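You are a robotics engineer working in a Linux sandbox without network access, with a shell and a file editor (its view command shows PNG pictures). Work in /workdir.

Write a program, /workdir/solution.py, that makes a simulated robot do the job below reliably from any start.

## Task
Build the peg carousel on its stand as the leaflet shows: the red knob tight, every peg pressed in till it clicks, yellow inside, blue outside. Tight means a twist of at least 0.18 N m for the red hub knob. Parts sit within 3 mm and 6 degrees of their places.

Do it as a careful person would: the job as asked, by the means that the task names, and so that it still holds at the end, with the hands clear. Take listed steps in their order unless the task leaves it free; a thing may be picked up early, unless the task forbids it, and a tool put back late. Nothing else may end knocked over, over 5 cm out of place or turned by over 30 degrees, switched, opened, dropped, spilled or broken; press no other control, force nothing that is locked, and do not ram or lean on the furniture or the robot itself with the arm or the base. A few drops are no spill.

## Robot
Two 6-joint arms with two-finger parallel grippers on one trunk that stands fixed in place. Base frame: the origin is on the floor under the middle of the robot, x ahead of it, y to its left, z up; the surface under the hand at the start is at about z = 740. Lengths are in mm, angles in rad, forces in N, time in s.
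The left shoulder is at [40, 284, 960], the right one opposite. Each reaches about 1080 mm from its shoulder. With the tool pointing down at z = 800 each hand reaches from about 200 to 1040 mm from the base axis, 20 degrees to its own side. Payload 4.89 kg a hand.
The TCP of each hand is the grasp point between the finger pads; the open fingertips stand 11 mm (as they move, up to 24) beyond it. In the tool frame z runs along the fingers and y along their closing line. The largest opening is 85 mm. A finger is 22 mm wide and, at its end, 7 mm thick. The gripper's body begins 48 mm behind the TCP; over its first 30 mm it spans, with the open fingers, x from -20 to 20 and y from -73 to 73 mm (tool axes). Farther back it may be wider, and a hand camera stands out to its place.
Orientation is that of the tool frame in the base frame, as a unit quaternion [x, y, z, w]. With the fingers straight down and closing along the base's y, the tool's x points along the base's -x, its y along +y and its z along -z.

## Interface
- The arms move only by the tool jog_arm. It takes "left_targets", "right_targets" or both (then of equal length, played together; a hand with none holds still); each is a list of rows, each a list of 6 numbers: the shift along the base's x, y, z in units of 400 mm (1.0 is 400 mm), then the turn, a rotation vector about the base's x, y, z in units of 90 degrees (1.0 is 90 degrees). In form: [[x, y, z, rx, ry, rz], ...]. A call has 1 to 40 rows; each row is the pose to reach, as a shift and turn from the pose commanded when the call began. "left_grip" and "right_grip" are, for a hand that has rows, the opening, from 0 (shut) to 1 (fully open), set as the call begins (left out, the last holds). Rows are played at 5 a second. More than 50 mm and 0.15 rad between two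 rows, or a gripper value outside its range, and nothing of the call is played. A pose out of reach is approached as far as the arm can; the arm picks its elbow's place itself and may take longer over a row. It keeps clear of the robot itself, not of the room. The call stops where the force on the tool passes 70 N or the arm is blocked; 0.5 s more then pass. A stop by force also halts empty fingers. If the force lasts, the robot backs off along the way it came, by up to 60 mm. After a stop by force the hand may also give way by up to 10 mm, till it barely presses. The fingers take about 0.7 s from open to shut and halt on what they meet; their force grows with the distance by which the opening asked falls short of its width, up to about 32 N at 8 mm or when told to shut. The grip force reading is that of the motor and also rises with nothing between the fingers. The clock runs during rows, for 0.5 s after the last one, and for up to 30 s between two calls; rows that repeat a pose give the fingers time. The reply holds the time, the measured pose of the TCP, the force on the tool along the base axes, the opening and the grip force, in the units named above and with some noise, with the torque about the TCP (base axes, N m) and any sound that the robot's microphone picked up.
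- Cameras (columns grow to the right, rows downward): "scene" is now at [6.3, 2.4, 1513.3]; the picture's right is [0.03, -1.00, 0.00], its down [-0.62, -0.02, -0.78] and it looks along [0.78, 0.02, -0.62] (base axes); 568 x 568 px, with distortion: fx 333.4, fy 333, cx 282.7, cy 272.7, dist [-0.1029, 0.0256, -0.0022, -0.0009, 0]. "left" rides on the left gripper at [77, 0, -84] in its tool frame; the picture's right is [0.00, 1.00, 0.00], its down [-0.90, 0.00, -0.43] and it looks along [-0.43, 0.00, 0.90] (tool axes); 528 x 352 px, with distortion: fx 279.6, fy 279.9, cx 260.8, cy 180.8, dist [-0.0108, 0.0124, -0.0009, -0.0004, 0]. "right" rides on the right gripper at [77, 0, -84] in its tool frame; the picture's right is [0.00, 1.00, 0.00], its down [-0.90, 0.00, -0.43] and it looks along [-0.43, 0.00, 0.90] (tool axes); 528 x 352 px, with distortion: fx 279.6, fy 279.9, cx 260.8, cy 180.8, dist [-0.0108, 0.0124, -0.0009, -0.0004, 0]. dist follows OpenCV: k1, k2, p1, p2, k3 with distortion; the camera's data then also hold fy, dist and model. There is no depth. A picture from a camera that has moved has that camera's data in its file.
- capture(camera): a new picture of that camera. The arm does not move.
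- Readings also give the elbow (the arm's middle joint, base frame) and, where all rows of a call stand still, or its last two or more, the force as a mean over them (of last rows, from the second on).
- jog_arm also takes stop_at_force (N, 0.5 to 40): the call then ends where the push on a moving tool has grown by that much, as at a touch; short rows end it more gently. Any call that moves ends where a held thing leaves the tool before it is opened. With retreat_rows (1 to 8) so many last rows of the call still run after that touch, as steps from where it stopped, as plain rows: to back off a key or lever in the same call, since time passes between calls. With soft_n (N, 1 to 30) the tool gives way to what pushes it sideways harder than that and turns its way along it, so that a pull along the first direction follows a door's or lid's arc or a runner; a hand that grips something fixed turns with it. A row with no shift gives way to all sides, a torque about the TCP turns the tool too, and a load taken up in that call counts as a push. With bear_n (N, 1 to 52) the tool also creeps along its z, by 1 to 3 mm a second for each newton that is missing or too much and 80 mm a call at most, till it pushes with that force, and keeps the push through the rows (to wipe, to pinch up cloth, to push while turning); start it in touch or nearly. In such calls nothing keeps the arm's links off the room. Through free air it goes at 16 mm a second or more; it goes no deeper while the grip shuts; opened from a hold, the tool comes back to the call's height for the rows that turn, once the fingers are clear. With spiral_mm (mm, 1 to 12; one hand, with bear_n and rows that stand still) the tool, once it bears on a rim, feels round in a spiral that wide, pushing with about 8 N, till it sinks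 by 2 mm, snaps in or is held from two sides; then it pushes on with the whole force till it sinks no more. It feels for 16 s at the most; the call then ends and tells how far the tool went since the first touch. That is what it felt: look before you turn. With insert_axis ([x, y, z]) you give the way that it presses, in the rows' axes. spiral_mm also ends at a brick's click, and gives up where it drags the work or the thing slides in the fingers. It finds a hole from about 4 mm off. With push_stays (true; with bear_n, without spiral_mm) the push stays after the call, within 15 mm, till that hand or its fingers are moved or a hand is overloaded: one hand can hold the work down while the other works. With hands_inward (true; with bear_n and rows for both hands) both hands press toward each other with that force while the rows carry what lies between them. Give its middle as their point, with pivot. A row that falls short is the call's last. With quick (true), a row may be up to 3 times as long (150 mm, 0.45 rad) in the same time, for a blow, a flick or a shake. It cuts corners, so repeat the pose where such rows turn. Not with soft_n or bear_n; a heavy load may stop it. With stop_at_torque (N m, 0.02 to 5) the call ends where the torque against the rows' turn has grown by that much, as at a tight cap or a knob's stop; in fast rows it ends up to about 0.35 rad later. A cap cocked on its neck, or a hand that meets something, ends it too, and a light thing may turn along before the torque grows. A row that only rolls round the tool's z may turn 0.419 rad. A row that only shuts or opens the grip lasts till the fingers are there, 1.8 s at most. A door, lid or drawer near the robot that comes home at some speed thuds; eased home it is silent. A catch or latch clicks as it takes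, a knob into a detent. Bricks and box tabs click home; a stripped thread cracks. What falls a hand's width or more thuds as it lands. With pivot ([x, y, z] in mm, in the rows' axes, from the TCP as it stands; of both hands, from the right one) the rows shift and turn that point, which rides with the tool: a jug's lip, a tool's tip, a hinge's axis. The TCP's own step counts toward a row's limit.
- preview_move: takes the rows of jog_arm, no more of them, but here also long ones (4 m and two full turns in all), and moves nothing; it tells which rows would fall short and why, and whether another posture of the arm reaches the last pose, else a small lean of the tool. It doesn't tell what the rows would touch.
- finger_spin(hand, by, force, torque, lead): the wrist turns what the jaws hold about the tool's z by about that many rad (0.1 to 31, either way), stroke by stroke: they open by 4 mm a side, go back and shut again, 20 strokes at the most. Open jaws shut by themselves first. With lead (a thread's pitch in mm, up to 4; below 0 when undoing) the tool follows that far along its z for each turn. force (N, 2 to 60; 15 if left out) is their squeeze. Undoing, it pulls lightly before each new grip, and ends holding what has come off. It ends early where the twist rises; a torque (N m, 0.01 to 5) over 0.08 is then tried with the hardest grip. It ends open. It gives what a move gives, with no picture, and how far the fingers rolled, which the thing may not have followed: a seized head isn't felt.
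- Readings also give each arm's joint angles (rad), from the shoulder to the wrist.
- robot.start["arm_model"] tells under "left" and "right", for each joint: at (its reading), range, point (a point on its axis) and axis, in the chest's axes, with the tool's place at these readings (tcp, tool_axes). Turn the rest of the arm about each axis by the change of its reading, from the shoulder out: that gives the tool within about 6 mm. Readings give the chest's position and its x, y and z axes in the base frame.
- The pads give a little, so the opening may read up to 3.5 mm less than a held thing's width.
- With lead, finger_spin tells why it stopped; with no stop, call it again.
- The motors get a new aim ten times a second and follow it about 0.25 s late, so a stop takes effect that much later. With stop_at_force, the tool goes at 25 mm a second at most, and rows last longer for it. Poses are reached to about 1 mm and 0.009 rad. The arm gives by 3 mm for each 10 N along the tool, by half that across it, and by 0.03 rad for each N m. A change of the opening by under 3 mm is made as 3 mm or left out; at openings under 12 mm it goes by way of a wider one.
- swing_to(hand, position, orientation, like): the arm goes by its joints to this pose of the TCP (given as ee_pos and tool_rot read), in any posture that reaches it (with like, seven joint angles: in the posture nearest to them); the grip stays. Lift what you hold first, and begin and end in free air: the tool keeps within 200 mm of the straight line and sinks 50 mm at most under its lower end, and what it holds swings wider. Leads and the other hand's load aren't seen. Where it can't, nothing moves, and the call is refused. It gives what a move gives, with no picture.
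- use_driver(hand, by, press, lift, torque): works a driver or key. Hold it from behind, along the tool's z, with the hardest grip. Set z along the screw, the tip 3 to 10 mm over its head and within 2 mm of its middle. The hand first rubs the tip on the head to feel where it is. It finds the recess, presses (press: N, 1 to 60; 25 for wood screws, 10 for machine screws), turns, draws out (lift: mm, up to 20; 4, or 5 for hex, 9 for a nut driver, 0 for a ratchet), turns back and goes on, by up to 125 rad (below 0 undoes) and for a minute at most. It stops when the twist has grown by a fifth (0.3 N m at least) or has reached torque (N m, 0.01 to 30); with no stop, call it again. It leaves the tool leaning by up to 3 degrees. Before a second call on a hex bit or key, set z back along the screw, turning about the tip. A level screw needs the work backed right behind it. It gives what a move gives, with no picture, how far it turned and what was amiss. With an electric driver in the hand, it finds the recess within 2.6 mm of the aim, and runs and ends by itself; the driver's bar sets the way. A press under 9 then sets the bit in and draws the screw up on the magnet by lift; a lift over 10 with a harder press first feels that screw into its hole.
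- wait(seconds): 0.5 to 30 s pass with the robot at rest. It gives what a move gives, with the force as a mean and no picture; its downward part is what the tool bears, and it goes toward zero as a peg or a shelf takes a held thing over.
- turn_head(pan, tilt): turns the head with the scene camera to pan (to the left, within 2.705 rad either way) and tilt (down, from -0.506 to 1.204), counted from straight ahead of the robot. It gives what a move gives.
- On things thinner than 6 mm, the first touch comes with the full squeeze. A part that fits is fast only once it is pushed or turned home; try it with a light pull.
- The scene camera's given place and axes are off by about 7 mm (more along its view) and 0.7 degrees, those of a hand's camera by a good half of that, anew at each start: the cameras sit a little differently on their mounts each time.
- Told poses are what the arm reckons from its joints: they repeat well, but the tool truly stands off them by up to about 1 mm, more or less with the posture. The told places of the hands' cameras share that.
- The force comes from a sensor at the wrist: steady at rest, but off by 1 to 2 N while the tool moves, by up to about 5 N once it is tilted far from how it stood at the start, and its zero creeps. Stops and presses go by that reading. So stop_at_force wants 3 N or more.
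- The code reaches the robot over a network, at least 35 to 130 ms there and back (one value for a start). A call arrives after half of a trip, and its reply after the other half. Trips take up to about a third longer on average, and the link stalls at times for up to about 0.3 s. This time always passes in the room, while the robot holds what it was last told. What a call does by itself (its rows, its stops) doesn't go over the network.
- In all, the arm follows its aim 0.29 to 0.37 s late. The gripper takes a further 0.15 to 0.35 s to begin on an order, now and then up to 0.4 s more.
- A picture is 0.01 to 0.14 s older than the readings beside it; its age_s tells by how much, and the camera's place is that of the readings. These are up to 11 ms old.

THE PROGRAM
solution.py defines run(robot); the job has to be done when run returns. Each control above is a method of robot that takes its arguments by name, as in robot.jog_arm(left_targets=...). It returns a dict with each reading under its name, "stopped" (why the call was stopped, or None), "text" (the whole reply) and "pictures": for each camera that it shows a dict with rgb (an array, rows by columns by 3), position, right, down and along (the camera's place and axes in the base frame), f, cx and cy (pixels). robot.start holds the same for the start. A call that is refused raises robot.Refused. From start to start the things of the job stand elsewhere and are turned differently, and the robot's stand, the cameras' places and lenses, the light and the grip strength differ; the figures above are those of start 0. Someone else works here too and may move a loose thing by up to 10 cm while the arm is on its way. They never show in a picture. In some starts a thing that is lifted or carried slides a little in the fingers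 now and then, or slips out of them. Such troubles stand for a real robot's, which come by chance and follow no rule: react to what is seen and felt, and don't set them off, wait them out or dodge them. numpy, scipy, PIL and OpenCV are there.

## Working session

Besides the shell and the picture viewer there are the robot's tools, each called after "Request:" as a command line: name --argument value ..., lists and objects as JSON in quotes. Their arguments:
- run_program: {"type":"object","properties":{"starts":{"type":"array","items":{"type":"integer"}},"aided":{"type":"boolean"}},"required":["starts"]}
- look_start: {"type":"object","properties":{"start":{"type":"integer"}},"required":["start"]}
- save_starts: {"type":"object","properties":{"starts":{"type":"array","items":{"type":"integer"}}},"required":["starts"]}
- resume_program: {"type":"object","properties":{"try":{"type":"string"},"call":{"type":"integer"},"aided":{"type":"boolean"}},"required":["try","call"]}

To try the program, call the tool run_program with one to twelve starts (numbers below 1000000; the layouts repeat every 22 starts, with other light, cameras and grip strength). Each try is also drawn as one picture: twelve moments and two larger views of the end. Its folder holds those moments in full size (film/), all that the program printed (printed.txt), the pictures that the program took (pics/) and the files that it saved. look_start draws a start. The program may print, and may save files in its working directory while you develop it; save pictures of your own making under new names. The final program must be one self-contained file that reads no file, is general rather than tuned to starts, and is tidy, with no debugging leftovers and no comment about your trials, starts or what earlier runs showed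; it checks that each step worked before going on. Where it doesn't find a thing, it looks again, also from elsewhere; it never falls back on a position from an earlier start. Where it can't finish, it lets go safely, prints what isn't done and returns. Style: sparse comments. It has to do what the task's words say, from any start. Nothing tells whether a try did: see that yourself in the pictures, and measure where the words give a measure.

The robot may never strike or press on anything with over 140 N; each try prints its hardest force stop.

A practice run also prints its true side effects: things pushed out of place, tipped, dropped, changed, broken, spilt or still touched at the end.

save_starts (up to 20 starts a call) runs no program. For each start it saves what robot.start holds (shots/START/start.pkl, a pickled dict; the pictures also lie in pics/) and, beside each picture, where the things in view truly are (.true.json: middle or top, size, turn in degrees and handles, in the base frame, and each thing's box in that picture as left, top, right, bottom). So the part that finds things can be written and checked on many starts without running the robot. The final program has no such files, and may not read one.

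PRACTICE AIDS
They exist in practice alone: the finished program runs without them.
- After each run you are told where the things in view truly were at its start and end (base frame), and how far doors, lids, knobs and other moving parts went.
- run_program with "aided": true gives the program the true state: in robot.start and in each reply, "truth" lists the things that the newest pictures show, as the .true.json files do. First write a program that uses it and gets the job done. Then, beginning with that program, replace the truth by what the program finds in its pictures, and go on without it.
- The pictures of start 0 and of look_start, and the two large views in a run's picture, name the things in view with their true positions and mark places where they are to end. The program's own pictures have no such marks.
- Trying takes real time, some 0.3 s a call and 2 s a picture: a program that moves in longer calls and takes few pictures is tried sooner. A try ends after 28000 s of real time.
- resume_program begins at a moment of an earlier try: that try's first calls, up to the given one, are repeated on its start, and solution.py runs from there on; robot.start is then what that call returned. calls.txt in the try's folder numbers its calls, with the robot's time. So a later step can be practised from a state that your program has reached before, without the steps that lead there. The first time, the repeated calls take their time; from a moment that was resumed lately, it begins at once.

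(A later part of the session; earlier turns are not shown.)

```bash
cd /workdir && cat src/47_plan.py
```

```text
WIDTH = {"arm": 12.0, "disc": 31.0, "knob": 31.5, "peg": 12.0}
OPEN = {"arm": 20.0, "disc": 44.0, "knob": 45.0, "peg": 24.0}
STANDOFF = {"arm": 30.0, "disc": 34.0, "knob": 30.0, "peg": 42.0}
LIFT = {"arm": 21.0, "disc": 36.0, "knob": 21.0, "peg": 17.0}
HANDLES = {"arm": [(18, 0, 12), (114, 0, 12)], "disc": circle(36, 3, n=8), "knob": [(0, 0, KNOB_HEIGHT)], "peg": []}
LEANS = np.arange(-55, 51, 5) * DEG


def pinch(yaw, lean, lowest, level, width):
    """A tool pose with the fingers down to lowest, and their pads centred on the z axis at level."""
    sin, cos, height = abs(np.sin(lean)), np.cos(lean), level - lowest
    back = -11 * cos - height * sin / cos
    front = min(-11 * cos + height * cos / max(sin, 1e-6), back + 22 / cos)
    tips = (-np.sign(lean) * (back + front) / 2, 0, lowest + 11 * sin)
    return flat(0, 0, 0, yaw) @ tool_pose(tips, 0, lean) @ flat(0, 0, -fingertip(width))


@cache
def grasps(kind):
    """Tool poses in a thing's frame, and what speaks against each."""
    found = []
    for lean in LEANS:
        cost = abs(lean) / DEG
        if kind == "arm":
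            found += [(flat(x, 0, 0) @ pinch(yaw, lean, 2.5, 11, 12), cost + 2 * yaw + extra)
                      for x, extra in ((43, 0), (101, 30), (26, 30)) for yaw in (0, np.pi)]
        elif kind == "peg":
            found += [(pinch(yaw, lean, lowest, lowest + 14, 12), cost + lowest - 44)
                      for lowest in (44, 55) for yaw in (0, np.pi)]
        else:
            found += [(pinch(yaw, lean, 5, 12, 31), cost) for yaw in np.arange(32) * np.pi / 16]
    return np.array([pose for pose, _ in found]), np.array([cost for _, cost in found])


def backed(T, kind):
    """Where the open fingers stand before they slide over a thing."""
    along = T[..., :3, 2]
    return shifted(T, along * STANDOFF[kind] / np.minimum(along[..., 2:], -0.6))


def turned_round(pose, n):
    return [pose @ flat(0, 0, 0, k * 2 * np.pi / n) for k in range(n)]


class Reach:
    """What it costs each hand to hold a thing with each grasp at each of some poses."""

    def __init__(self, planner, thing, poses, upright=False, among=slice(None)):
        self.planner, self.thing, self.poses = planner, thing, np.array(poses)
        self.grasps, cost = (values[among] for values in grasps(thing.kind))
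        self.tools = self.poses[:, None] @ self.grasps
        self.stages = np.array([self.tools, backed(self.tools, thing.kind), shifted(self.tools, LIFT[thing.kind] * UP)])
        self.cost = np.array([cost + self.strain(hand) for hand in planner.hands])
        if upright:
            self.cost[:, self.tools[..., 2, 2] > -0.9999] = np.inf
        self.obstacles = [planner.obstacles(hand, [thing], parked=True) for hand in planner.hands]
        self.balls, self.checked = gripper_balls(OPEN[thing.kind]), set()

    def strain(self, hand):
        q = hand.kin.joints(self.tools)
        within = hand.kin.reaches(self.stages, 0.05).all(0)
        strain = 30 * np.maximum(0.6 - q[..., 2], 0) + 4 * np.maximum(abs(q[..., 5]) - 1.6, 0) + abs(q[..., 5])
        return np.where(within, strain, np.inf)

    def confirm(self, h, p, g):
        """Whether an entry stands as it is; one that is cramped gets dearer."""
        if (h, p, g) in self.checked:
            return True
        self.checked.add((h, p, g))
        room = min(self.planner.hands[h].room(T, self.balls, self.obstacles[h]) for T in self.stages[:, p, g])
        if room < 1.5:
            self.cost[h, p, g] += 25 if room > 0 else np.inf
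        return room >= 1.5

    def best_grasps(self, count=10):
        best = set()
        for h, cost in enumerate(self.cost):
            order = np.argwhere(np.isfinite(cost))[np.argsort(cost[np.isfinite(cost)])]
            found = set()
            for p, g in order:
                if len(found) < count and g not in found and (self.confirm(h, p, g) or np.isfinite(cost[p, g])):
                    found.add(g)
            best |= found
        return best


def cheapest(cost):
    return np.unravel_index(cost.argmin(), cost.shape) if np.isfinite(cost).any() else None


class Planner:
    def __init__(self, bench, hands):
        self.bench, self.hands = bench, hands

    @staticmethod
    def rest(hand):
        return tool_pose((400, 560 if hand.side == "left" else -560, 1100), 0)

    def obstacles(self, hand, without=(), parked=False):
        other = self.hands[self.hands[0] is hand]
        pose = self.rest(other) if parked else other.pose
        things = [t for t in self.bench.things if t not in without and t is not hand.held]
        return Obstacles(things, np.vstack([carried(pose, other.load()), other.links(pose)]))

    def route(self, hand, goal, opening=None):
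        """Rows to a pose that keep clear of everything, or None. The room asked for grows away from both ends."""
        kin, balls, obstacles = hand.kin, hand.load(), self.obstacles(hand)
        if opening is not None:
            balls = np.vstack([balls, gripper_balls(opening)])
        ends = [(T, min(hand.room(T, balls, obstacles), 6) - 2) for T in (hand.aim, goal)]

        def clear(stops, margin):
            for a, b in zip(stops, stops[1:]):
                for T in kin.sweep(a, b, 0.5):
                    needed = min(room + margin / 180 * np.dot(gap_between(T, end), (1, 100)) for end, room in ends)
                    if hand.room(T, balls, obstacles) < min(needed, margin):
                        return False
            return True

        def way_up(T, level, margin):
            away = unit((T[:3, 3] - self.bench.stand.middle) * (1, 1, 0))
            for shift in (None, -50 * T[:3, 2], 40 * away + 15 * UP, 90 * away + 15 * UP):
                stops = [T] if shift is None else [T, shifted(T, shift)]
                stops += [kin.raised(stops[-1], level)] if level > stops[-1][2, 3] else []
                if kin.reaches(np.array(stops))[1:].all() and clear(stops, margin):
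                    return stops
            return None

        for margin, height in itertools.product((22, 10), (0, 150, 200, 260, 330, 400)):
            up, down = (way_up(T, TABLE + height, margin) for T in (hand.aim, goal))
            if up and down and clear([up[-1], down[-1]], margin):
                stops = up + down[::-1]
                return np.concatenate([kin.sweep(a, b, margin / 22) for a, b in zip(stops, stops[1:])] + [[goal]])
        return None

    def viewpoints(self, hand, point, distance, yaw=0.0, lean=0.0, aside=0.0, firm=1.0):
        """Tool poses that show a point, the best first. yaw counts from the line out of the shoulder."""
        out = np.arctan2(*(point - hand.kin.shoulder)[1::-1])
        poses, costs = [], []
        for y, l in itertools.product(np.arange(-165, 166, 15) * DEG, np.arange(-60, 61, 10) * DEG):
            centred = tool_pose(point, out + y, l)
            for tilt, farther in itertools.product((0, -0.2, 0.25), (0, 50, 110)):
                ray = unit(CAMERA_AXIS + (tilt, aside, 0))
                poses.append(shifted(centred, -centred[:3, :3] @ (CAMERA_PLACE + (distance + farther) * ray)))
                slant = np.arccos(-centred[2, :3] @ ray)
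                costs.append(slant ** 2 + firm * (abs(y - yaw) + abs(l - lean)) + abs(tilt) + farther / 200)
        poses = np.array(poses)[np.argsort(costs)]
        balls, obstacles = gripper_balls(85), self.obstacles(hand)
        poses = poses[hand.kin.reaches(poses, 0.08) & (poses[:, 2, 3] > TABLE + 160)]
        return (T for T in poses if hand.room(T, balls, obstacles) > 24)

    def carry(self, thing, goals, upright=False):
        """The cost, hand, grasp and goal of the best way to take a thing to one of these poses, or None."""
        here, there = Reach(self, thing, [thing.pose]), Reach(self, thing, goals, upright)
        while best := cheapest(here.cost + there.cost):
            h, p, g = best
            if here.confirm(h, 0, g) and there.confirm(h, p, g):
                return here.cost[h, 0, g] + there.cost[best], self.hands[h], here.grasps[g], goals[p]
        return None

    def stopover(self, thing, goals, upright=False):
        """Like carry, but to a resting place from which another grasp gets it to a goal."""
        taking, giving = Reach(self, thing, [thing.pose]).best_grasps(), Reach(self, thing, goals, upright).best_grasps()
        spots = self.resting_places(thing) if taking and giving else []
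        if not spots:
            return None
        among = sorted(taking | giving)
        here, between = Reach(self, thing, [thing.pose], among=among), Reach(self, thing, spots, among=among)
        there = Reach(self, thing, goals, upright, among)
        while True:
            first, second = here.cost + between.cost, between.cost + 2 * there.cost.min(1, keepdims=True)
            total = first.min((0, 2)) + second.min((0, 2)) + np.arange(len(spots)) * 10 / len(spots)
            if not np.isfinite(total).any():
                return None
            s = total.argmin()
            (h, g), (h2, g2) = cheapest(first[:, s]), cheapest(second[:, s])
            if (here.confirm(h, 0, g) and there.confirm(h2, there.cost[h2, :, g2].argmin(), g2)
                    and between.confirm(h, s, g) and between.confirm(h2, s, g2)):
                return total[s], self.hands[h], here.grasps[g], spots[s]

    def drag(self, thing):
        """A hand, and the poses between which its shut fingers draw a thing nearer, or None."""
        options = []
        for hand, handle, swerve in itertools.product(self.hands, HANDLES[thing.kind], (0, 0.5, -0.5, 1.0, -1.0)):
            point = apply(thing.pose, handle)
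            out = np.arctan2(*(point - hand.kin.shoulder)[1::-1])
            pull = -75 * np.array([np.cos(out + swerve), np.sin(out + swerve), 0])
            for yaw, lean in itertools.product(np.arange(-165, 166, 15) * DEG, LEANS):
                start = shifted(pinch(out + yaw, lean, 0, 0.01, 0), point - 0.03 * pull)
                cost = abs(lean) + abs(swerve) + abs(np.sin(yaw))
                options.append((cost, self.hands.index(hand), start, shifted(start, pull)))
        for h, hand in enumerate(self.hands):
            within = hand.kin.reaches(shifted(np.array([o[2] for o in options]), 15 * UP), 0.05)
            options = [o for o, ok in zip(options, within) if ok or o[1] != h]
        balls, obstacles = gripper_balls(0), [self.obstacles(hand, [thing], parked=True) for hand in self.hands]
        for _, h, start, end in sorted(options, key=lambda o: o[0]):
            if all(self.hands[h].room(shifted(T, -3 * UP), balls, obstacles[h]) > -0.5 for T in [start, *straight(start, end, 15)]):
                return self.hands[h], start, end
        return None

    def resting_places(self, thing):
        """Free holes of the block for a peg, else free spots on the table, the nearest first."""
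        bench = self.bench
        if thing.kind == "peg":
            return [pose for block in bench.all("block") for k, hole in enumerate(bench.holes(block))
                    if k not in bench.pegs_in(block) for pose in turned_round(hole, 2)]
        points = level_grid(bench.stand.pose[:2, 3], 480, 30.0, TABLE).reshape(-1, 3)
        points = points[bench.on_bare_table(points, 30) & (np.linalg.norm(points[:, :2], axis=1) < 900)]
        points = points[np.argsort(np.linalg.norm(points - thing.middle, axis=1))]
        balls, obstacles = BALLS[thing.kind], Obstacles([t for t in bench.things if t is not thing])
        centred = flat(-balls[:, 0].mean(), 0, 0)
        poses = np.array([pose @ centred for point in points
                          for pose in turned_round(frame(point), 12 if thing.kind == "arm" else 4)]).reshape(-1, 4, 4)
        spread = np.einsum("pij,bj->pbi", poses[:, :3, :3], balls[:, :3]) + poses[:, None, :3, 3]
        poses = poses[bench.on_bare_table(spread, 26).all(1)] if len(poses) else poses
        return [pose for pose in poses if obstacles.room(carried(pose, balls), 30, -np.inf) >= 30]
```

```bash
cd /workdir && cat src/50_job.py src/60_steps.py
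```

```text
class Worker:
    """Looking, travelling and handling, common to all steps of the job."""

    def __init__(self, robot):
        self.robot = robot
        self.hands = [Hand(robot, side) for side in ("left", "right")]
        self.bench = self.planner = None

    def travel(self, hand, goal, opening=None):
        path = self.planner.route(hand, goal, opening)
        if path is None:
            raise Setback(f"the {hand.side} hand has no clear way")
        if not hand.play(path, opening) or gap_between(hand.pose, goal)[0] > 5:
            raise Setback(f"the {hand.side} hand was held up")

    def make_way_for(self, hand):
        other = self.hands[self.hands[0] is hand]
        if gap_between(other.aim, Planner.rest(other))[0] > 5:
            self.travel(other, Planner.rest(other))

    def look_at(self, hand, point, distance, **wishes):
        self.make_way_for(hand)
        pose = next(self.planner.viewpoints(hand, point, distance, **wishes), None)
        if pose is None:
            return None
        self.travel(hand, pose, 85)
        return hand.look()

    def nearer_hand(self, point):
        return min(self.hands, key=lambda hand: np.linalg.norm(point - hand.kin.shoulder))

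    def find_stand(self):
        views = [View(self.robot.start["pictures"][hand.side], hand.pose, hand.opening) for hand in self.hands]
        self.bench = Bench(frame(spot_stand(views)[0]))
        self.planner = Planner(self.bench, self.hands)

    def calibrate(self, hand):
        stand, views = self.bench.stand, []
        for distance, yaw, lean, aside in ((300, 0, -20, 0.3), (300, -50, 0, -0.3), (220, -105, 0, 0.15),
                                           (210, 0, 10, 0.0), (300, 50, 0, 0.3), (220, 105, 0, -0.15)):
            view = self.look_at(hand, stand.middle, distance, yaw=yaw * DEG, lean=lean * DEG, aside=aside, firm=3)
            views += [view] if view else []
        hand.mount, pose, share = calibrate(views, frame((*stand.middle[:2], TABLE + STAND_HEIGHT)))
        if share < 0.6:
            raise Setback("the stand is not where it seemed to be")
        hand.gain = white_balance(views, pose)
        pose = pose @ flat(0, 0, 0, hub_yaw(views, pose))
        stand.pose = fit_pose(lambda at, reach: [shape_edges(view, at, LUGS, "lug", reach) for view in views],
                              pose, (0, 0, 0, 0, 0, 0.05), (2, 1.5))[0]
        for view in views:
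            view.rgb *= np.float32(hand.gain)
            self.bench.map_ground(view)

    def survey(self, bearings, radius, hand=None):
        for bearing in self.bench.facing + np.array(bearings) * DEG:
            point = np.r_[self.bench.stand.middle[:2] + radius * np.array([np.cos(bearing), np.sin(bearing)]), TABLE]
            view = self.look_at(hand or self.nearer_hand(point), point, 330, firm=0.15)
            if view:
                self.bench.notice(view)

    def get_bearings(self):
        self.find_stand()
        for hand, side in zip(self.hands[::-1], (-1, 1)):
            self.calibrate(hand)
            self.survey(side * np.array([115, 85, 50]), 310, hand)
        self.bench.find_leaflet()

    def refit_stand(self, view):
        stand = self.bench.stand
        pose, share = fit_pose(lambda at, reach: [ring_edges(view, at, reach)], stand.pose, (5, 5, 0, 0, 0, 0))
        if share < 0.4:
            raise Setback("the stand is not where it was")
        self.bench.move(stand, pose)

    def pick(self, hand, thing, grasp):
        self.make_way_for(hand)
        self.travel(hand, backed(thing.pose @ grasp, thing.kind), OPEN[thing.kind])
        give = (4, 4, 0, 0, 0, 0.05 * (thing.kind == "arm"))
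        view = hand.look()
        pose, share = self.bench.fit(view, thing, give, (9, 5, 3, 2))
        if share < 0.5:
            raise Setback(f"the {thing.name} is not where it was", thing.middle)
        thing.pose = pose
        hand.line(backed(pose @ grasp, thing.kind))
        if not hand.line(pose @ grasp, stop_at_force=8):
            raise Setback(f"the fingers met something beside the {thing.name}", thing.middle)
        hand.set_opening(0)
        if abs(hand.opening - WIDTH[thing.kind]) > 3.5:
            raise Setback(f"the fingers did not close on the {thing.name}", thing.middle)
        thing.pose, _ = self.bench.fit(hand.look(), thing, give)
        hand.take(thing)
        if not hand.line(shifted(hand.aim, LIFT[thing.kind] * UP), 8):
            raise Setback(f"the {thing.name} did not come up", thing.middle)

    def check_grip(self, hand, view):
        """Finds how the held part sits in the fingers now."""
        part = hand.held
        if hand.opening < WIDTH[part.kind] - 4:
            raise Setback(f"the {part.name} has slipped out", part.middle)
        pose, share = self.bench.fit(view, part, (0.5, 0.5, 0, 0, 0, 0), (3, 2))
        if share < 0.7:
            slid, better = self.bench.fit(view, part, (3, 0.3, 5, 0.005, 0.1, 0.005), (12, 8, 5, 3, 2), inverse(hand.grip))
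            pose = slid if better > share + 0.1 else pose
        part.pose = pose
        hand.take(part)

    @staticmethod
    def over(hand, goal, height):
        return shifted(goal, height * UP) @ inverse(hand.grip)

    def lower(self, hand, goal, force=5):
        """Lowers the held part till it touches, and returns how far above the goal that is."""
        hand.line(self.over(hand, goal, -3), stop_at_force=force)
        return hand.held.pose[2, 3] - goal[2, 3]

    def let_go(self, hand):
        kind, hand.held = hand.held.kind, None
        hand.set_opening(OPEN[kind])
        hand.line(backed(hand.aim, kind), 12)

    def set_down(self, hand, spot):
        part = hand.held
        self.travel(hand, self.over(hand, spot, LIFT[part.kind]))
        self.check_grip(hand, hand.look())
        if part.kind == "peg":
            self.slip_on(hand, spot, STEM, 3)
        else:
            self.lower(hand, spot, 4)
        self.let_go(hand)
        part.pose = spot

    def slip_on(self, hand, goal, mouth, enough):
        """Lowers the held part into or onto something, feeling round if it stops on the rim."""
        hand.line(self.over(hand, goal, mouth + 2))
        if self.lower(hand, goal) > enough:
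            hand.play([hand.aim] * 2, bear_n=6, spiral_mm=3, insert_axis=[0, 0, -1])
            if hand.held.pose[2, 3] - goal[2, 3] > enough:
                hand.line(self.over(hand, goal, LIFT[hand.held.kind]), 8)
                raise Setback(f"the {hand.held.name} did not go in")
            hand.ease()

    def drag(self, thing, hand, start, end):
        self.make_way_for(hand)
        self.travel(hand, shifted(start, 15 * UP), 0)
        if not hand.line(shifted(start, -4 * UP), stop_at_force=3):
            press = (hand.pose[2, 3] - start[2, 3] - 2) * UP
            hand.play([shifted(start, press), *straight(shifted(start, press), shifted(end, press), 5)], stop_at_force=25)
        hand.line(shifted(hand.aim, 15 * UP), 8)
        self.look_again(thing.middle + (end - start)[:3, 3] / 2)

    def look_again(self, point):
        point = np.r_[point[:2], TABLE]
        view = self.look_at(self.nearer_hand(point), point, 300, firm=0.15)
        if view:
            self.bench.notice(view)

    def fetch(self, kind, colour, seats, upright=False):
        """Picks up a loose part with a grasp that suits one of these seats, and returns the hand and that seat."""
        bench, planner = self.bench, self.planner
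        for _ in range(6):
            goals, parts = [bench.stand.pose @ seat for seat in seats], bench.loose(kind, colour)
            ways = [(way, part) for part in parts if (way := planner.carry(part, goals, upright))]
            if ways:
                # Pegs next to the stand go first, before the carousel hems them in.
                (_, hand, grasp, goal), part = min(ways, key=lambda w: w[0][0] + (kind == "peg") * min(
                    np.linalg.norm(w[1].middle - bench.stand.middle), 270))
                self.pick(hand, part, grasp)
                return hand, inverse(bench.stand.pose) @ goal
            parts.sort(key=lambda part: np.linalg.norm(part.middle - self.nearer_hand(part.middle).kin.shoulder))
            if not any(self.restage(part, goals, upright) for part in parts) and not any(map(self.draw_nearer, parts)):
                break
        raise Setback(f"no {colour} {kind} is within reach")

    def restage(self, part, goals, upright):
        way = self.planner.stopover(part, goals, upright)
        if way:
            _, hand, grasp, spot = way
            self.pick(hand, part, grasp)
            self.set_down(hand, spot)
        return bool(way)

    def draw_nearer(self, part):
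        way = self.planner.drag(part)
        if way:
            self.drag(part, *way)
        return bool(way)

    def offer(self, hand, seat):
        """Brings the held part over a seat of the stand, and takes a fresh look at both."""
        self.travel(hand, self.over(hand, self.bench.stand.pose @ seat, LIFT[hand.held.kind]))
        view = hand.look()
        self.refit_stand(view)
        self.check_grip(hand, view)
        return view

    def recover(self, near=None):
        for hand in self.hands:
            if hand.held and hand.opening < WIDTH[hand.held.kind] - 4:
                near = hand.held.middle
                self.bench.things.remove(hand.held)
                hand.held = None
            if hand.held:
                spots = self.planner.resting_places(hand.held)
                balls, obstacles = hand.load(), self.planner.obstacles(hand)
                spot = next(s for s in spots if hand.kin.reaches(self.over(hand, s, 20), 0.1) and hand.room(self.over(hand, s, 20), balls, obstacles) > 4)
                self.set_down(hand, spot)
            elif hand.pose[2, 3] < TABLE + 200:
                hand.set_opening(min(hand.opening + 8, 85))
                hand.line(hand.aim @ flat(0, 0, -30), 10)
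        if near is not None:
            self.look_again(near)


ARM_SEATS = [pose @ flat(PIN_CIRCLE, 0, ARM_SEAT) for pose in turned_round(np.eye(4), 6)]
KNOB_TORQUE, KNOB_PITCH = 0.3, 1.25


class Job(Worker):
    def persist(self, step, *arguments):
        for tries_left in reversed(range(5)):
            try:
                return step(*arguments)
            except Setback as setback:
                if not tries_left:
                    raise
                self.recover(setback.near)

    def seat_of(self, part):
        return inverse(self.bench.stand.pose) @ part.pose

    def vacant(self, kind, seats):
        taken = [self.seat_of(part) for part in self.bench.all(kind) if part.placed]
        return [seat for seat in seats if all(gap_between(seat, pose)[0] > 10 for pose in taken)]

    def leave(self, hand, goal, give):
        """Lets the held part go, and sees that it stays at its goal."""
        part = hand.held
        self.let_go(hand)
        part.pose = goal
        pose, share = self.bench.fit(hand.look(), part, give)
        if share < 0.5 or gap_between(pose, goal)[0] > 2.5:
            raise Setback(f"the {part.name} does not sit in its place", part.middle)
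        part.placed = True

    def fit_arm(self):
        hand, seat = self.fetch("arm", "white", self.vacant("arm", ARM_SEATS))
        self.offer(hand, seat)
        goal = self.bench.stand.pose @ seat
        self.slip_on(hand, goal, PIN_TOP, 2.5)
        self.leave(hand, goal, (2, 2, 0, 0, 0, 0.03))

    def fit_disc(self):
        hand, seat = self.fetch("disc", "teal", turned_round(flat(0, 0, DISC_SEAT), 16))
        self.offer(hand, seat)
        goal = self.bench.stand.pose @ seat
        self.slip_on(hand, goal, POST_TOP - DISC_SEAT, 2.5)
        self.leave(hand, goal, (2, 2, 0, 0, 0, 0))

    def start_knob(self):
        hand, seat = self.fetch("knob", "red", turned_round(flat(0, 0, KNOB_SEAT), 16), upright=True)
        self.offer(hand, seat)
        self.slip_on(hand, self.bench.stand.pose @ seat, POST_TOP - KNOB_SEAT + 1, 10)
        return hand

    def tighten_knob(self, hand):
        knob, hand.held = self.bench.all("knob")[0], None
        seat = self.bench.stand.pose @ flat(0, 0, KNOB_SEAT)
        for _ in range(8):
            hand.read(self.robot.finger_spin(hand=hand.side, by=12.5, torque=KNOB_TORQUE, lead=KNOB_PITCH))
            hand.aim, tight = hand.pose, "torque asked" in (hand.stopped or "")
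            knob.pose = shifted(seat, max(knob.pose[2, 3] - seat[2, 3] - 2, 0) * UP)
            knob.pose, share = self.bench.fit(hand.look(), knob, (0, 0, 5, 0, 0, 0), (6, 4, 3))
            height = knob.pose[2, 3] - seat[2, 3]
            if tight and height < 2.5:
                hand.line(backed(hand.aim, "knob"), 12)
                knob.pose, knob.placed = seat, True
                return
            place = seat[:3, 3] + (max(height + 2, 4.5) + fingertip(WIDTH["knob"])) * UP
            hand.line(shifted(hand.aim, place - hand.aim[:3, 3]), opening=OPEN["knob"])
        raise Setback("the knob does not get tight")

    def inspect_arms(self):
        stand = self.bench.stand
        hand, arms, yaws = self.nearer_hand(stand.middle), self.bench.all("arm"), {}
        for yaw in (-0.5, 0.5):
            view = self.look_at(hand, stand.middle, 270, yaw=yaw, lean=10 * DEG)
            self.refit_stand(view)
            for arm in arms:
                pose, share = self.bench.fit(view, arm, (0.3, 0.3, 0, 0, 0, 0.05), (9, 5, 3, 2))
                if share > 0.6 and self.bench.in_view(view, arm) > 0.4:
                    arm.pose = pose

    def straighten_arms(self):
        self.inspect_arms()
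        for arm in self.bench.all("arm"):
            seat = min(ARM_SEATS, key=lambda seat: gap_between(seat, self.seat_of(arm))[0])
            print(np.round(wrap(yaw_of(seat) - yaw_of(self.seat_of(arm))) / DEG, 1), end=" ")

    def fit_peg(self, colour):
        socket, arms = flat(SOCKETS[colour], 0, SOCKET_HEIGHT - STEM), self.bench.all("arm")
        seats = [seat for arm in arms for seat in turned_round(self.seat_of(arm) @ socket, 2)]
        hand, seat = self.fetch("peg", colour, self.vacant("peg", seats))
        arm = min(arms, key=lambda arm: gap_between(self.seat_of(arm) @ socket, seat)[0])
        on_arm = inverse(self.seat_of(arm)) @ seat
        pose, share = self.bench.fit(self.offer(hand, seat), arm, (0.3, 0.3, 0, 0, 0, 0.01))
        if share > 0.6:
            arm.pose = pose
        goal, peg = arm.pose @ on_arm, hand.held
        self.slip_on(hand, goal, STEM, 9)
        for _ in range(14):
            hand.line(shifted(hand.aim, -2 * UP))
            if "snap" in hand.text or hand.stopped or hand.force[2] > 50:
                break
        clicked = "snap" in hand.text
        hand.ease()
        self.let_go(hand)
        if not clicked:
            print("NOCLICK")
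        peg.pose, peg.placed = goal, True

    def build(self):
        self.get_bearings()
        for _ in ARM_SEATS:
            self.persist(self.fit_arm)
        self.persist(self.fit_disc)
        self.tighten_knob(self.persist(self.start_knob))
        self.straighten_arms()
        for colour in SOCKETS:
            for _ in ARM_SEATS:
                self.persist(self.fit_peg, colour)
        self.straighten_arms()


def run(robot):
    try:
        Job(robot).build()
        print("done")
    except Setback as setback:
        print("Not finished:", setback)
```

```bash
cd /workdir && for f in mk.sh trace.py go.py sub.py data.py v.py t7.py; do echo "=== $f"; cat dev/$f; done; ls runs runs/008* | head -50
```

```text
=== mk.sh
#!/bin/bash
# usage: mk.sh [extra dev files]
cd /workdir; cat src/[0-9]*.py "$@" > solution.py; python3 -m py_compile solution.py && wc -l solution.py; rm -rf __pycache__
=== trace.py


import pickle,time,traceback
np.set_printoptions(precision=2,suppress=True,linewidth=220)
_LOG=open('log.txt','w',buffering=1); _VIEWS=[]; _ST={'t':0,'n':0}
def log(*a): print('%4d %6.1f'%(_ST['n'],_ST['t']),*a,file=_LOG)
def P6(T): return '%s rpy%s'%(T[:3,3],Rotation.from_matrix(T[:3,:3]).as_euler('xyz',degrees=True).round(1))
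class Spy:
    def __init__(s,r): s._r=r; s.start=r.start; s.Refused=r.Refused
    def __getattr__(s,name):
        f=getattr(s._r,name)
        def call(**k):
            _ST['n']+=1
            try: r=f(**k)
            except s.Refused as e: log('REFUSED',name,e); raise
            if name=='capture': return r
            _ST['t']=r.get('t',_ST['t']); side=k.get('hand') or ('left' if 'left_targets' in k else 'right')
            keys=tuple(x+':' for x in r); extra=[l for l in r['text'].split('\n') if l and not l.startswith(('t:','left_','right_','chest','head pan','truth','left joints allow','right joints allow'))]
            log('   ',name[:4],side[0],len(k.get(side+'_targets',())),{a:(round(b,2) if isinstance(b,float) else b) for a,b in k.items() if 'targets' not in a and a!='hand'} or '','p',r[side+'_ee_pos'],'F',r[side+'_wrist_force'],'o',r[side+'_opening'],' | '.join(extra).replace('the force on the tool changed by as much as was asked; the commanded pose now lies on the row\'s line, as far along as the tool got','FORCE'))
            _ST['r']=r
            return r
        return call
def _wrap(owner,name,before=None,after=None):
    f=owner[name] if isinstance(owner,dict) else getattr(owner,name,None)
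    if f is None: return
    def g(*a,**k):
        if before: log(name,before(*a,**k))
        t=time.process_time()
        try: r=f(*a,**k)
        except Setback as e: log('SETBACK in',name,e); raise
        if after: log('  ',name,after(r,*a,**k),'(%.1fs)'%(time.process_time()-t) if time.process_time()-t>0.5 else '')
        return r
    if isinstance(owner,dict): owner[name]=g
    else: setattr(owner,name,g)
def _look(v,h):
    _VIEWS.append(dict(n=_ST['n'],side=h.side,tool=h.pose,opening=h.opening,mount=h.mount,gain=h.gain,held=h.held and (h.held.kind,h.held.colour,h.held.pose),things=[(t.kind,t.colour,t.pose,t.placed) for t in _ST['w'].bench.things] if _ST.get('w') and _ST['w'].bench else []))
    pickle.dump(_VIEWS,open('views.pkl','wb')); return h.side
_wrap(Hand,'look',None,_look)
_wrap(globals(),'fit_pose',None,lambda r,m,pose,*a,**k:'share %.2f moved %s'%(r[1],P6(inverse(pose)@r[0])) if not _ST.get('quiet') else '')
_wrap(globals(),'calibrate',None,lambda r,*a:'mount %s stand %s share %.2f'%(r[0]*(1,1,1,57.3,57.3,57.3),r[1][:3,3],r[2]))
_n=Bench.notice; _l=log
def _notice(s,*a,**k):
    global log
    log=lambda *a:None
    try: r=_n(s,*a,**k)
    finally: log=_l
    log('   notice',[t.kind for t in r if t.kind!='peg'],sum(t.kind=='peg' for t in r),'loose',{k:len(s.loose(k)) for k in('arm','disc','knob','peg')}); return r
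Bench.notice=_notice
_wrap(Worker,'__init__',lambda s,*a:_ST.update(w=s))
_wrap(Worker,'pick',lambda s,h,t,g,*a,**k:'%s %s %s grasp %s'%(h.side,t.name,P6(t.pose),P6(g)))
_wrap(Worker,'offer',lambda s,h,seat,*a,**k:P6(s.bench.stand.pose@seat))
_wrap(Worker,'set_down',lambda s,h,spot,*a,**k:P6(spot))
def revive(robot,run,n):
    R=[d for d in pickle.load(open(f'/workdir/runs/{run}/views.pkl','rb')) if d['n']<=n]; d=R[-1]; w=Worker(robot); T=[]; _ST['n']=n
    for k,c,p,pl in d['things']: t=Thing(k,p,c); t.placed=pl; T.append(t)
    w.bench=B=Bench(T[0].pose); B.things=[B.stand]+T[1:]; w.planner=Planner(B,w.hands)
    for h in w.hands:
        e=[x for x in R if x['side']==h.side][-1]; h.mount,h.gain=e['mount'],e['gain']
    return w
=== go.py
_run=run
for _name in ('drag','recover','tighten_knob','straighten_arms','check_grip','leave'): _wrap(Job,_name,lambda *a,**k:'')
_wrap(Worker,'lower',None,lambda r,*a,**k:'HEIGHT %.1f'%r)
for _name in ('fit_arm','fit_disc','start_knob','fit_peg'): _wrap(Job,_name,lambda *a,**k:'=====')
def run(robot):
    t=time.process_time(); _run(Spy(robot)); log('cpu %.0f'%(time.process_time()-t))
=== sub.py
def sub(f,*pairs):
    f='/workdir/'+f; s=open(f).read()
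    for a,b in zip(pairs[::2],pairs[1::2]):
        assert a in s,(f,a); s=s.replace(a,b)
    open(f,'w').write(s)
def between(f,a,b,new):
    f='/workdir/'+f; s=open(f).read(); i=s.index(a); j=s.index(b,i) if b else len(s); open(f,'w').write(s[:i]+new+s[j:])
=== data.py
import pickle,glob,sys,time
for f in sorted(glob.glob('/workdir/src/[0-4]*.py')): exec(compile(open(f).read(),f,'exec'))
np.set_printoptions(precision=2,suppress=True,linewidth=200)
STARTS=[1,2,3,5,7,8,9,12,14,16,18,19]
def raw(s): return pickle.load(open(f'/workdir/runs/006_start{s}/views.pkl','rb'))
def views(s): return {k:View(d['pic'],d['tool'],d['opening']) for k,d in raw(s).items()}
def sheet(ims,cols,out,scale=1):
    ims=[np.clip(i,0,255).astype(np.uint8) for i in ims]; ims=[np.dstack([i]*3) if i.ndim==2 else i for i in ims]
    ims=[cv2.resize(i,None,fx=scale,fy=scale,interpolation=cv2.INTER_AREA if scale<1 else cv2.INTER_CUBIC) for i in ims]
    H=max(i.shape[0] for i in ims);W=max(i.shape[1] for i in ims)
    ims=[np.pad(i,((0,H-i.shape[0]),(0,W-i.shape[1]),(0,0))) for i in ims]
    while len(ims)%cols: ims.append(ims[0]*0)
    cv2.imwrite(out,np.vstack([np.hstack(ims[i:i+cols]) for i in range(0,len(ims),cols)])[...,::-1])
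def calviews(s):
    C=pickle.load(open('/workdir/dev/cal.pkl','rb')); V=views(s)
    for k,v in V.items(): x=C[s,k[0]]; v.remount(np.r_[x[3:6],x[6:9]/300])
    return V,flat(*C[s,'l'][:3])
def old(n,run='004_start0'):
    x0=np.load('/workdir/dev/x0.npy'); d=pickle.load(open(f'/workdir/runs/{run}/{n}.pkl','rb')); side='left' if n[0] in 'LAG' else 'right'; r=d['r']
    x=x0[8:14] if side=='left' else x0[14:20]
    return View(d['pic'],frame(r[side+'_ee_pos'],Rotation.from_quat(r[side+'_tool_rot']).as_rotvec()),r[side+'_opening'],np.r_[x[:3],x[3:]/200])
def plane(o,u,w,a0,a1,b0,b1,res):
    A,B=np.meshgrid(np.arange(a0,a1,res),np.arange(b1,b0,-res)); return np.array(o,float)+A[...,None]*u+B[...,None]*w
def grid(im,a0,b1,res,step=5):
    im=np.ascontiguousarray(np.clip(im,0,255).astype(np.uint8)); h,w=im.shape[:2]
    for k in range(-200,200,step):
        x=int(round((k-a0)/res)); y=int(round((b1-k)/res))
        if 0<=x<w: im[::8,x]=(255,0,0); k%(2*step) or cv2.putText(im,str(k),(x+1,10),0,0.35,(255,0,255),1)
        if 0<=y<h: im[y,::8]=(255,0,0); k%(2*step) or cv2.putText(im,str(k),(0,y-2),0,0.35,(255,0,255),1)
    return im
import json
def rec(run): return {d['n']:d for d in pickle.load(open(f'/workdir/runs/{run}/views.pkl','rb'))}
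_REC={}
def rview(run,n):
    R=_REC.get(run) or _REC.setdefault(run,rec(run)); d=R[n]; F=sorted([f for f in glob.glob(f'/workdir/runs/{run}/pics/*t.png') if '/000_' not in f],key=lambda f:int(f.split('/')[-1].split('_')[0]))
    assert len(F)==len(R),(len(F),len(R))
    b=F[list(R).index(n)][:-4]; p=json.load(open(b+'.json')); p['rgb']=cv2.imread(b+'.png')[...,::-1]
    return View(p,d['tool'],d['opening'],d['mount'],d['gain'])
def drawn(run,n,scale=1,over=True):
    v=rview(run,n); im=cv2.resize(np.clip(v.rgb,0,255).astype(np.uint8),None,fx=scale,fy=scale,interpolation=cv2.INTER_CUBIC)
    for k,c,p,pl in _REC[run][n]['things'] if over else ():
        for sh in SHAPES.get(k,()):
            px=(v.project(apply(p,sh))+0.5)*scale-0.5
            if abs(px).max()<3000: cv2.polylines(im,[cv2.convexHull(np.round(px*8).astype(np.int32))],True,(255,0,255),1,cv2.LINE_AA,3)
    im=np.ascontiguousarray(im[::-1,::-1]); cv2.putText(im,str(n),(4,16),0,0.6,(255,255,0),2); return im
def state(run,n):
    d=rec(run)[n]
    class Rb: start=pickle.load(open('/workdir/shots/0/start.pkl','rb'))
    T=[]
    for k,c,p,pl in d['things']: t=Thing(k,p,c); t.placed=pl; T.append(t)
    B=Bench(T[0].pose); B.things=[B.stand]+T[1:]; H=[Hand(Rb,x) for x in('left','right')]
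    for h in H: h.pose=h.aim=Planner.rest(h)
    h=H[d['side']=='right']; h.pose=h.aim=d['tool']; h.opening=d['opening']
    if d['held']: h.take(min([t for t in T if t.kind==d['held'][0]],key=lambda t:gap_between(t.pose,d['held'][2])[0]))
    return B,Planner(B,H),h
=== v.py
# usage: v.py run scale cols overlay n...
exec(open('/workdir/dev/data.py').read())
run=sys.argv[1]; R=rec(run); N=[min(R,key=lambda k:abs(k-int(n))) for n in sys.argv[5:]]
sheet([drawn(run,n,float(sys.argv[2]),int(sys.argv[4])) for n in N],int(sys.argv[3]),'/tmp/a.png')
=== t7.py
exec(open('dev/data.py').read())
class Rb: pass
def desc(m):
    if m is None: return 'None'
    c,h,g,goal=m; return f"{h.side[0]}{np.arcsin(-g[2,0])/-DEG*-1:.0f}({c:.0f})"
for s in map(int,sys.argv[1:]) if len(sys.argv)>1 else STARTS:
    V,H=calviews(s); rb=Rb(); rb.start=pickle.load(open(f'shots/{s}/start.pkl','rb')); t0=time.time()
    H=H@flat(0,0,0,hub_yaw([v for k,v in V.items() if 'cal' in k],H))
    B=Bench(H); P=Planner(B,[Hand(rb,x) for x in('left','right')])
    for k,v in V.items(): B.notice(v) if 'sur' in k else B.map_ground(v)
    B.find_leaflet(); print(s,{k:len(B.all(k)) for k in('arm','disc','knob','block','leaflet')},len(B.all('peg','yellow')),len(B.all('peg','blue')),'%.1fs'%(time.time()-t0))
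    def step(kind,colour,groups,upright=False):
        out=[]; t0=time.time()
        while groups and B.loose(kind,colour):
            goals=[g for G in groups for g in G]
            M=[(P.carry(t,goals,upright),t) for t in B.loose(kind,colour)]; M=[m for m in M if m[0]]; bias=lambda t:(kind=="peg")*min(np.linalg.norm(t.middle-B.stand.middle),270)
            if M:
                m,t=min(M,key=lambda m:m[0][0]+bias(m[1])); t.pose=m[3]; t.placed=True; groups=[G for G in groups if not any(g is m[3] for g in G)]; out.append(desc(m)); continue
            for t in B.loose(kind,colour):
                m=P.stopover(t,goals,upright)
                if m: t.pose=m[3]; out.append('via:'+desc(m)); break
            else:
                out.append(f'STUCK{len(groups)}')
                if len(sys.argv)>1 and kind!='arm':
                    print(t.pose[:3,3])
                    for nm,R in (('here',Reach(P,t,[t.pose])),('between',Reach(P,t,P.resting_places(t)[:24])),('there',Reach(P,t,goals,upright))):
                        lean=np.round(np.arcsin(R.grasps[:,2,0])/-DEG).astype(int)
                        for h in (0,1):
                            a=sorted(set(lean[np.isfinite(R.cost[h]).any(0)].tolist()))
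                            for p,g in np.argwhere(np.isfinite(R.cost[h])): R.confirm(h,p,g)
                            print(nm,h,'reach',a,'free',sorted(set(lean[np.isfinite(R.cost[h]).any(0)].tolist())))
                break
        print('   ',kind,colour,*out,'%.1fs'%(time.time()-t0))
        for t,G in zip(B.loose(kind,colour),groups): t.pose=G[0]; t.placed=True
    A=[p@flat(PIN_CIRCLE,0,0) for p in turned_round(H,6)]
    step('arm',None,[[a] for a in A]); step('disc',None,[turned_round(H@flat(0,0,15),16)]); step('knob',None,[turned_round(H@flat(0,0,31),16)],True)
    for c,x in SOCKETS.items(): step('peg',c,[turned_round(a@flat(x,0,6),2) for a in A])
runs:
002_start1
003_start0
004_start0
005_start0
006_start1
006_start12
006_start14
006_start16
006_start18
006_start19
006_start2
006_start3
006_start5
006_start7
006_start8
006_start9
007_start19
008_start19
009_start19

runs/008_start19:
calls.txt
film
film.png
log.txt
pics
printed.txt
solution.py
views.pkl
```

View /workdir/start0/pics/000_scene.png

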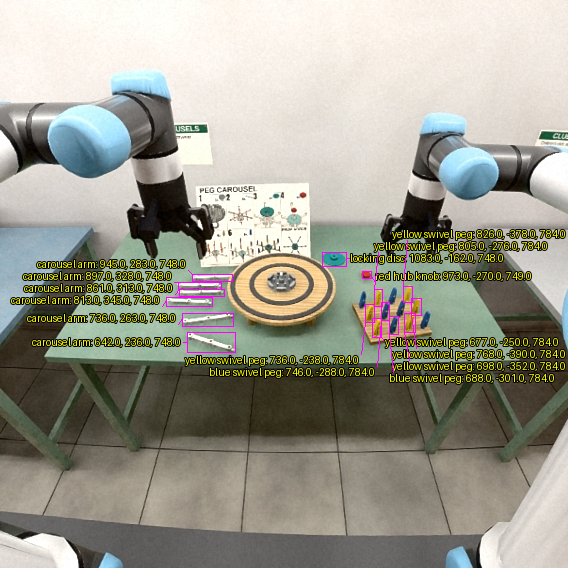

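Request:
run_program --starts '[19,0]'

```text
start 19: the program ran to its end; ended at 968 s after 498 calls; force stops 0; side effects: none; picture: runs/010_start19/film.png
truly, at the start (base frame, mm): carousel arm middle [629.0, 302.0, 748.0], turned -113.0 degrees; carousel arm middle [738.0, 251.0, 748.0], turned -86.0 degrees; carousel arm middle [784.0, 319.0, 748.0], turned -89.0 degrees; carousel arm middle [832.0, 332.0, 748.0], turned -91.0 degrees; carousel arm middle [873.0, 349.0, 748.0], turned -86.0 degrees; carousel arm middle [929.0, 375.0, 748.0], turned -97.0 degrees; locking disc middle [1001.0, -198.0, 748.0], turned -101.0 degrees; red hub knob middle [1054.0, -312.0, 749.0], turned -78.0 degrees; yellow swivel peg middle [700.0, -238.0, 784.0], turned -82.0 degrees; yellow swivel peg middle [782.0, -383.0, 784.0], turned -82.0 degrees; yellow swivel peg middle [826.0, -272.0, 784.0], turned -82.0 degrees; yellow swivel peg middle [715.0, -341.0, 784.0], turned -82.0 degrees; yellow swivel peg middle [759.0, -229.0, 784.0], turned -82.0 degrees; yellow swivel peg middle [841.0, -375.0, 784.0], turned -82.0 degrees; blue swivel peg middle [767.0, -281.0, 784.0], turned -82.0 degrees; blue swivel peg middle [707.0, -289.0, 784.0], turned -82.0 degrees
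truly, at the end (base frame, mm): carousel arm middle [733.0, 76.0, 837.0], turned 157.0 degrees; carousel arm middle [894.0, 92.0, 837.0], turned 35.0 degrees; carousel arm middle [809.0, 132.0, 837.0], turned 96.0 degrees; carousel arm middle [744.0, -17.0, 837.0], turned -143.0 degrees; carousel arm middle [828.0, -54.0, 837.0], turned -83.0 degrees; carousel arm middle [903.0, 0.0, 837.0], turned -24.0 degrees; locking disc middle [818.0, 39.0, 853.0], turned -89.0 degrees; red hub knob middle [818.0, 38.0, 870.0], turned -77.0 degrees; yellow swivel peg middle [809.0, 134.0, 873.0], turned -84.0 degrees; yellow swivel peg middle [742.0, -18.0, 873.0], turned 38.0 degrees; yellow swivel peg middle [904.0, 0.0, 873.0], turned -23.0 degrees; yellow swivel peg middle [829.0, -56.0, 873.0], turned 98.0 degrees; yellow swivel peg middle [896.0, 93.0, 873.0], turned 35.0 degrees; yellow swivel peg middle [731.0, 77.0, 873.0], turned -24.0 degrees; blue swivel peg middle [945.0, 127.0, 873.0], turned 35.0 degrees; blue swivel peg middle [803.0, 193.0, 873.0], turned -83.0 degrees
-2.9 -4.0 -1.2 -3.0 -3.7 -2.7 -2.2 -3.6 -1.0 -2.1 -1.9 -2.1 done

start 0: the program ran to its end; ended at 669 s after 298 calls; force stops 0; side effects: none; picture: runs/010_start0/film.png
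truly, at the start (base frame, mm): carousel arm middle [642.0, 236.0, 748.0], turned -109.0 degrees; carousel arm middle [736.0, 263.0, 748.0], turned -76.0 degrees; carousel arm middle [813.0, 345.0, 748.0], turned -92.0 degrees; carousel arm middle [861.0, 313.0, 748.0], turned -86.0 degrees; carousel arm middle [897.0, 328.0, 748.0], turned -89.0 degrees; carousel arm middle [945.0, 283.0, 748.0], turned -84.0 degrees; locking disc middle [1083.0, -162.0, 748.0], turned -100.0 degrees; red hub knob middle [973.0, -270.0, 749.0], turned -81.0 degrees; yellow swivel peg middle [677.0, -250.0, 784.0], turned -78.0 degrees; yellow swivel peg middle [768.0, -390.0, 784.0], turned -78.0 degrees; yellow swivel peg middle [805.0, -276.0, 784.0], turned -78.0 degrees; yellow swivel peg middle [698.0, -352.0, 784.0], turned -78.0 degrees; yellow swivel peg middle [736.0, -238.0, 784.0], turned -78.0 degrees; yellow swivel peg middle [826.0, -378.0, 784.0], turned -78.0 degrees; blue swivel peg middle [746.0, -288.0, 784.0], turned -78.0 degrees; blue swivel peg middle [688.0, -301.0, 784.0], turned -78.0 degrees
truly, at the end (base frame, mm): carousel arm middle [911.0, -7.0, 837.0], turned -26.0 degrees; carousel arm middle [821.0, 127.0, 837.0], turned 95.0 degrees; carousel arm middle [744.0, 74.0, 837.0], turned 155.0 degrees; carousel arm middle [835.0, -59.0, 837.0], turned -85.0 degrees; carousel arm middle [905.0, 86.0, 837.0], turned 35.0 degrees; carousel arm middle [751.0, -18.0, 837.0], turned -146.0 degrees; locking disc middle [827.0, 34.0, 853.0], turned -93.0 degrees; red hub knob middle [828.0, 34.0, 870.0], turned -93.0 degrees; yellow swivel peg middle [668.0, -249.0, 785.0], turned -93.0 degrees; yellow swivel peg middle [749.0, -19.0, 873.0], turned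 35.0 degrees; yellow swivel peg middle [835.0, -61.0, 873.0], turned 95.0 degrees; yellow swivel peg middle [743.0, 75.0, 873.0], turned -25.0 degrees; yellow swivel peg middle [821.0, 128.0, 873.0], turned -84.0 degrees; yellow swivel peg middle [834.0, -387.0, 785.0], turned -92.0 degrees; blue swivel peg middle [745.0, -292.0, 784.0], turned -77.0 degrees; blue swivel peg middle [687.0, -306.0, 784.0], turned -77.0 degrees
-3.2 -4.3 -3.7 -4.0 -3.1 -3.2 Not finished: no yellow peg is within reach
```

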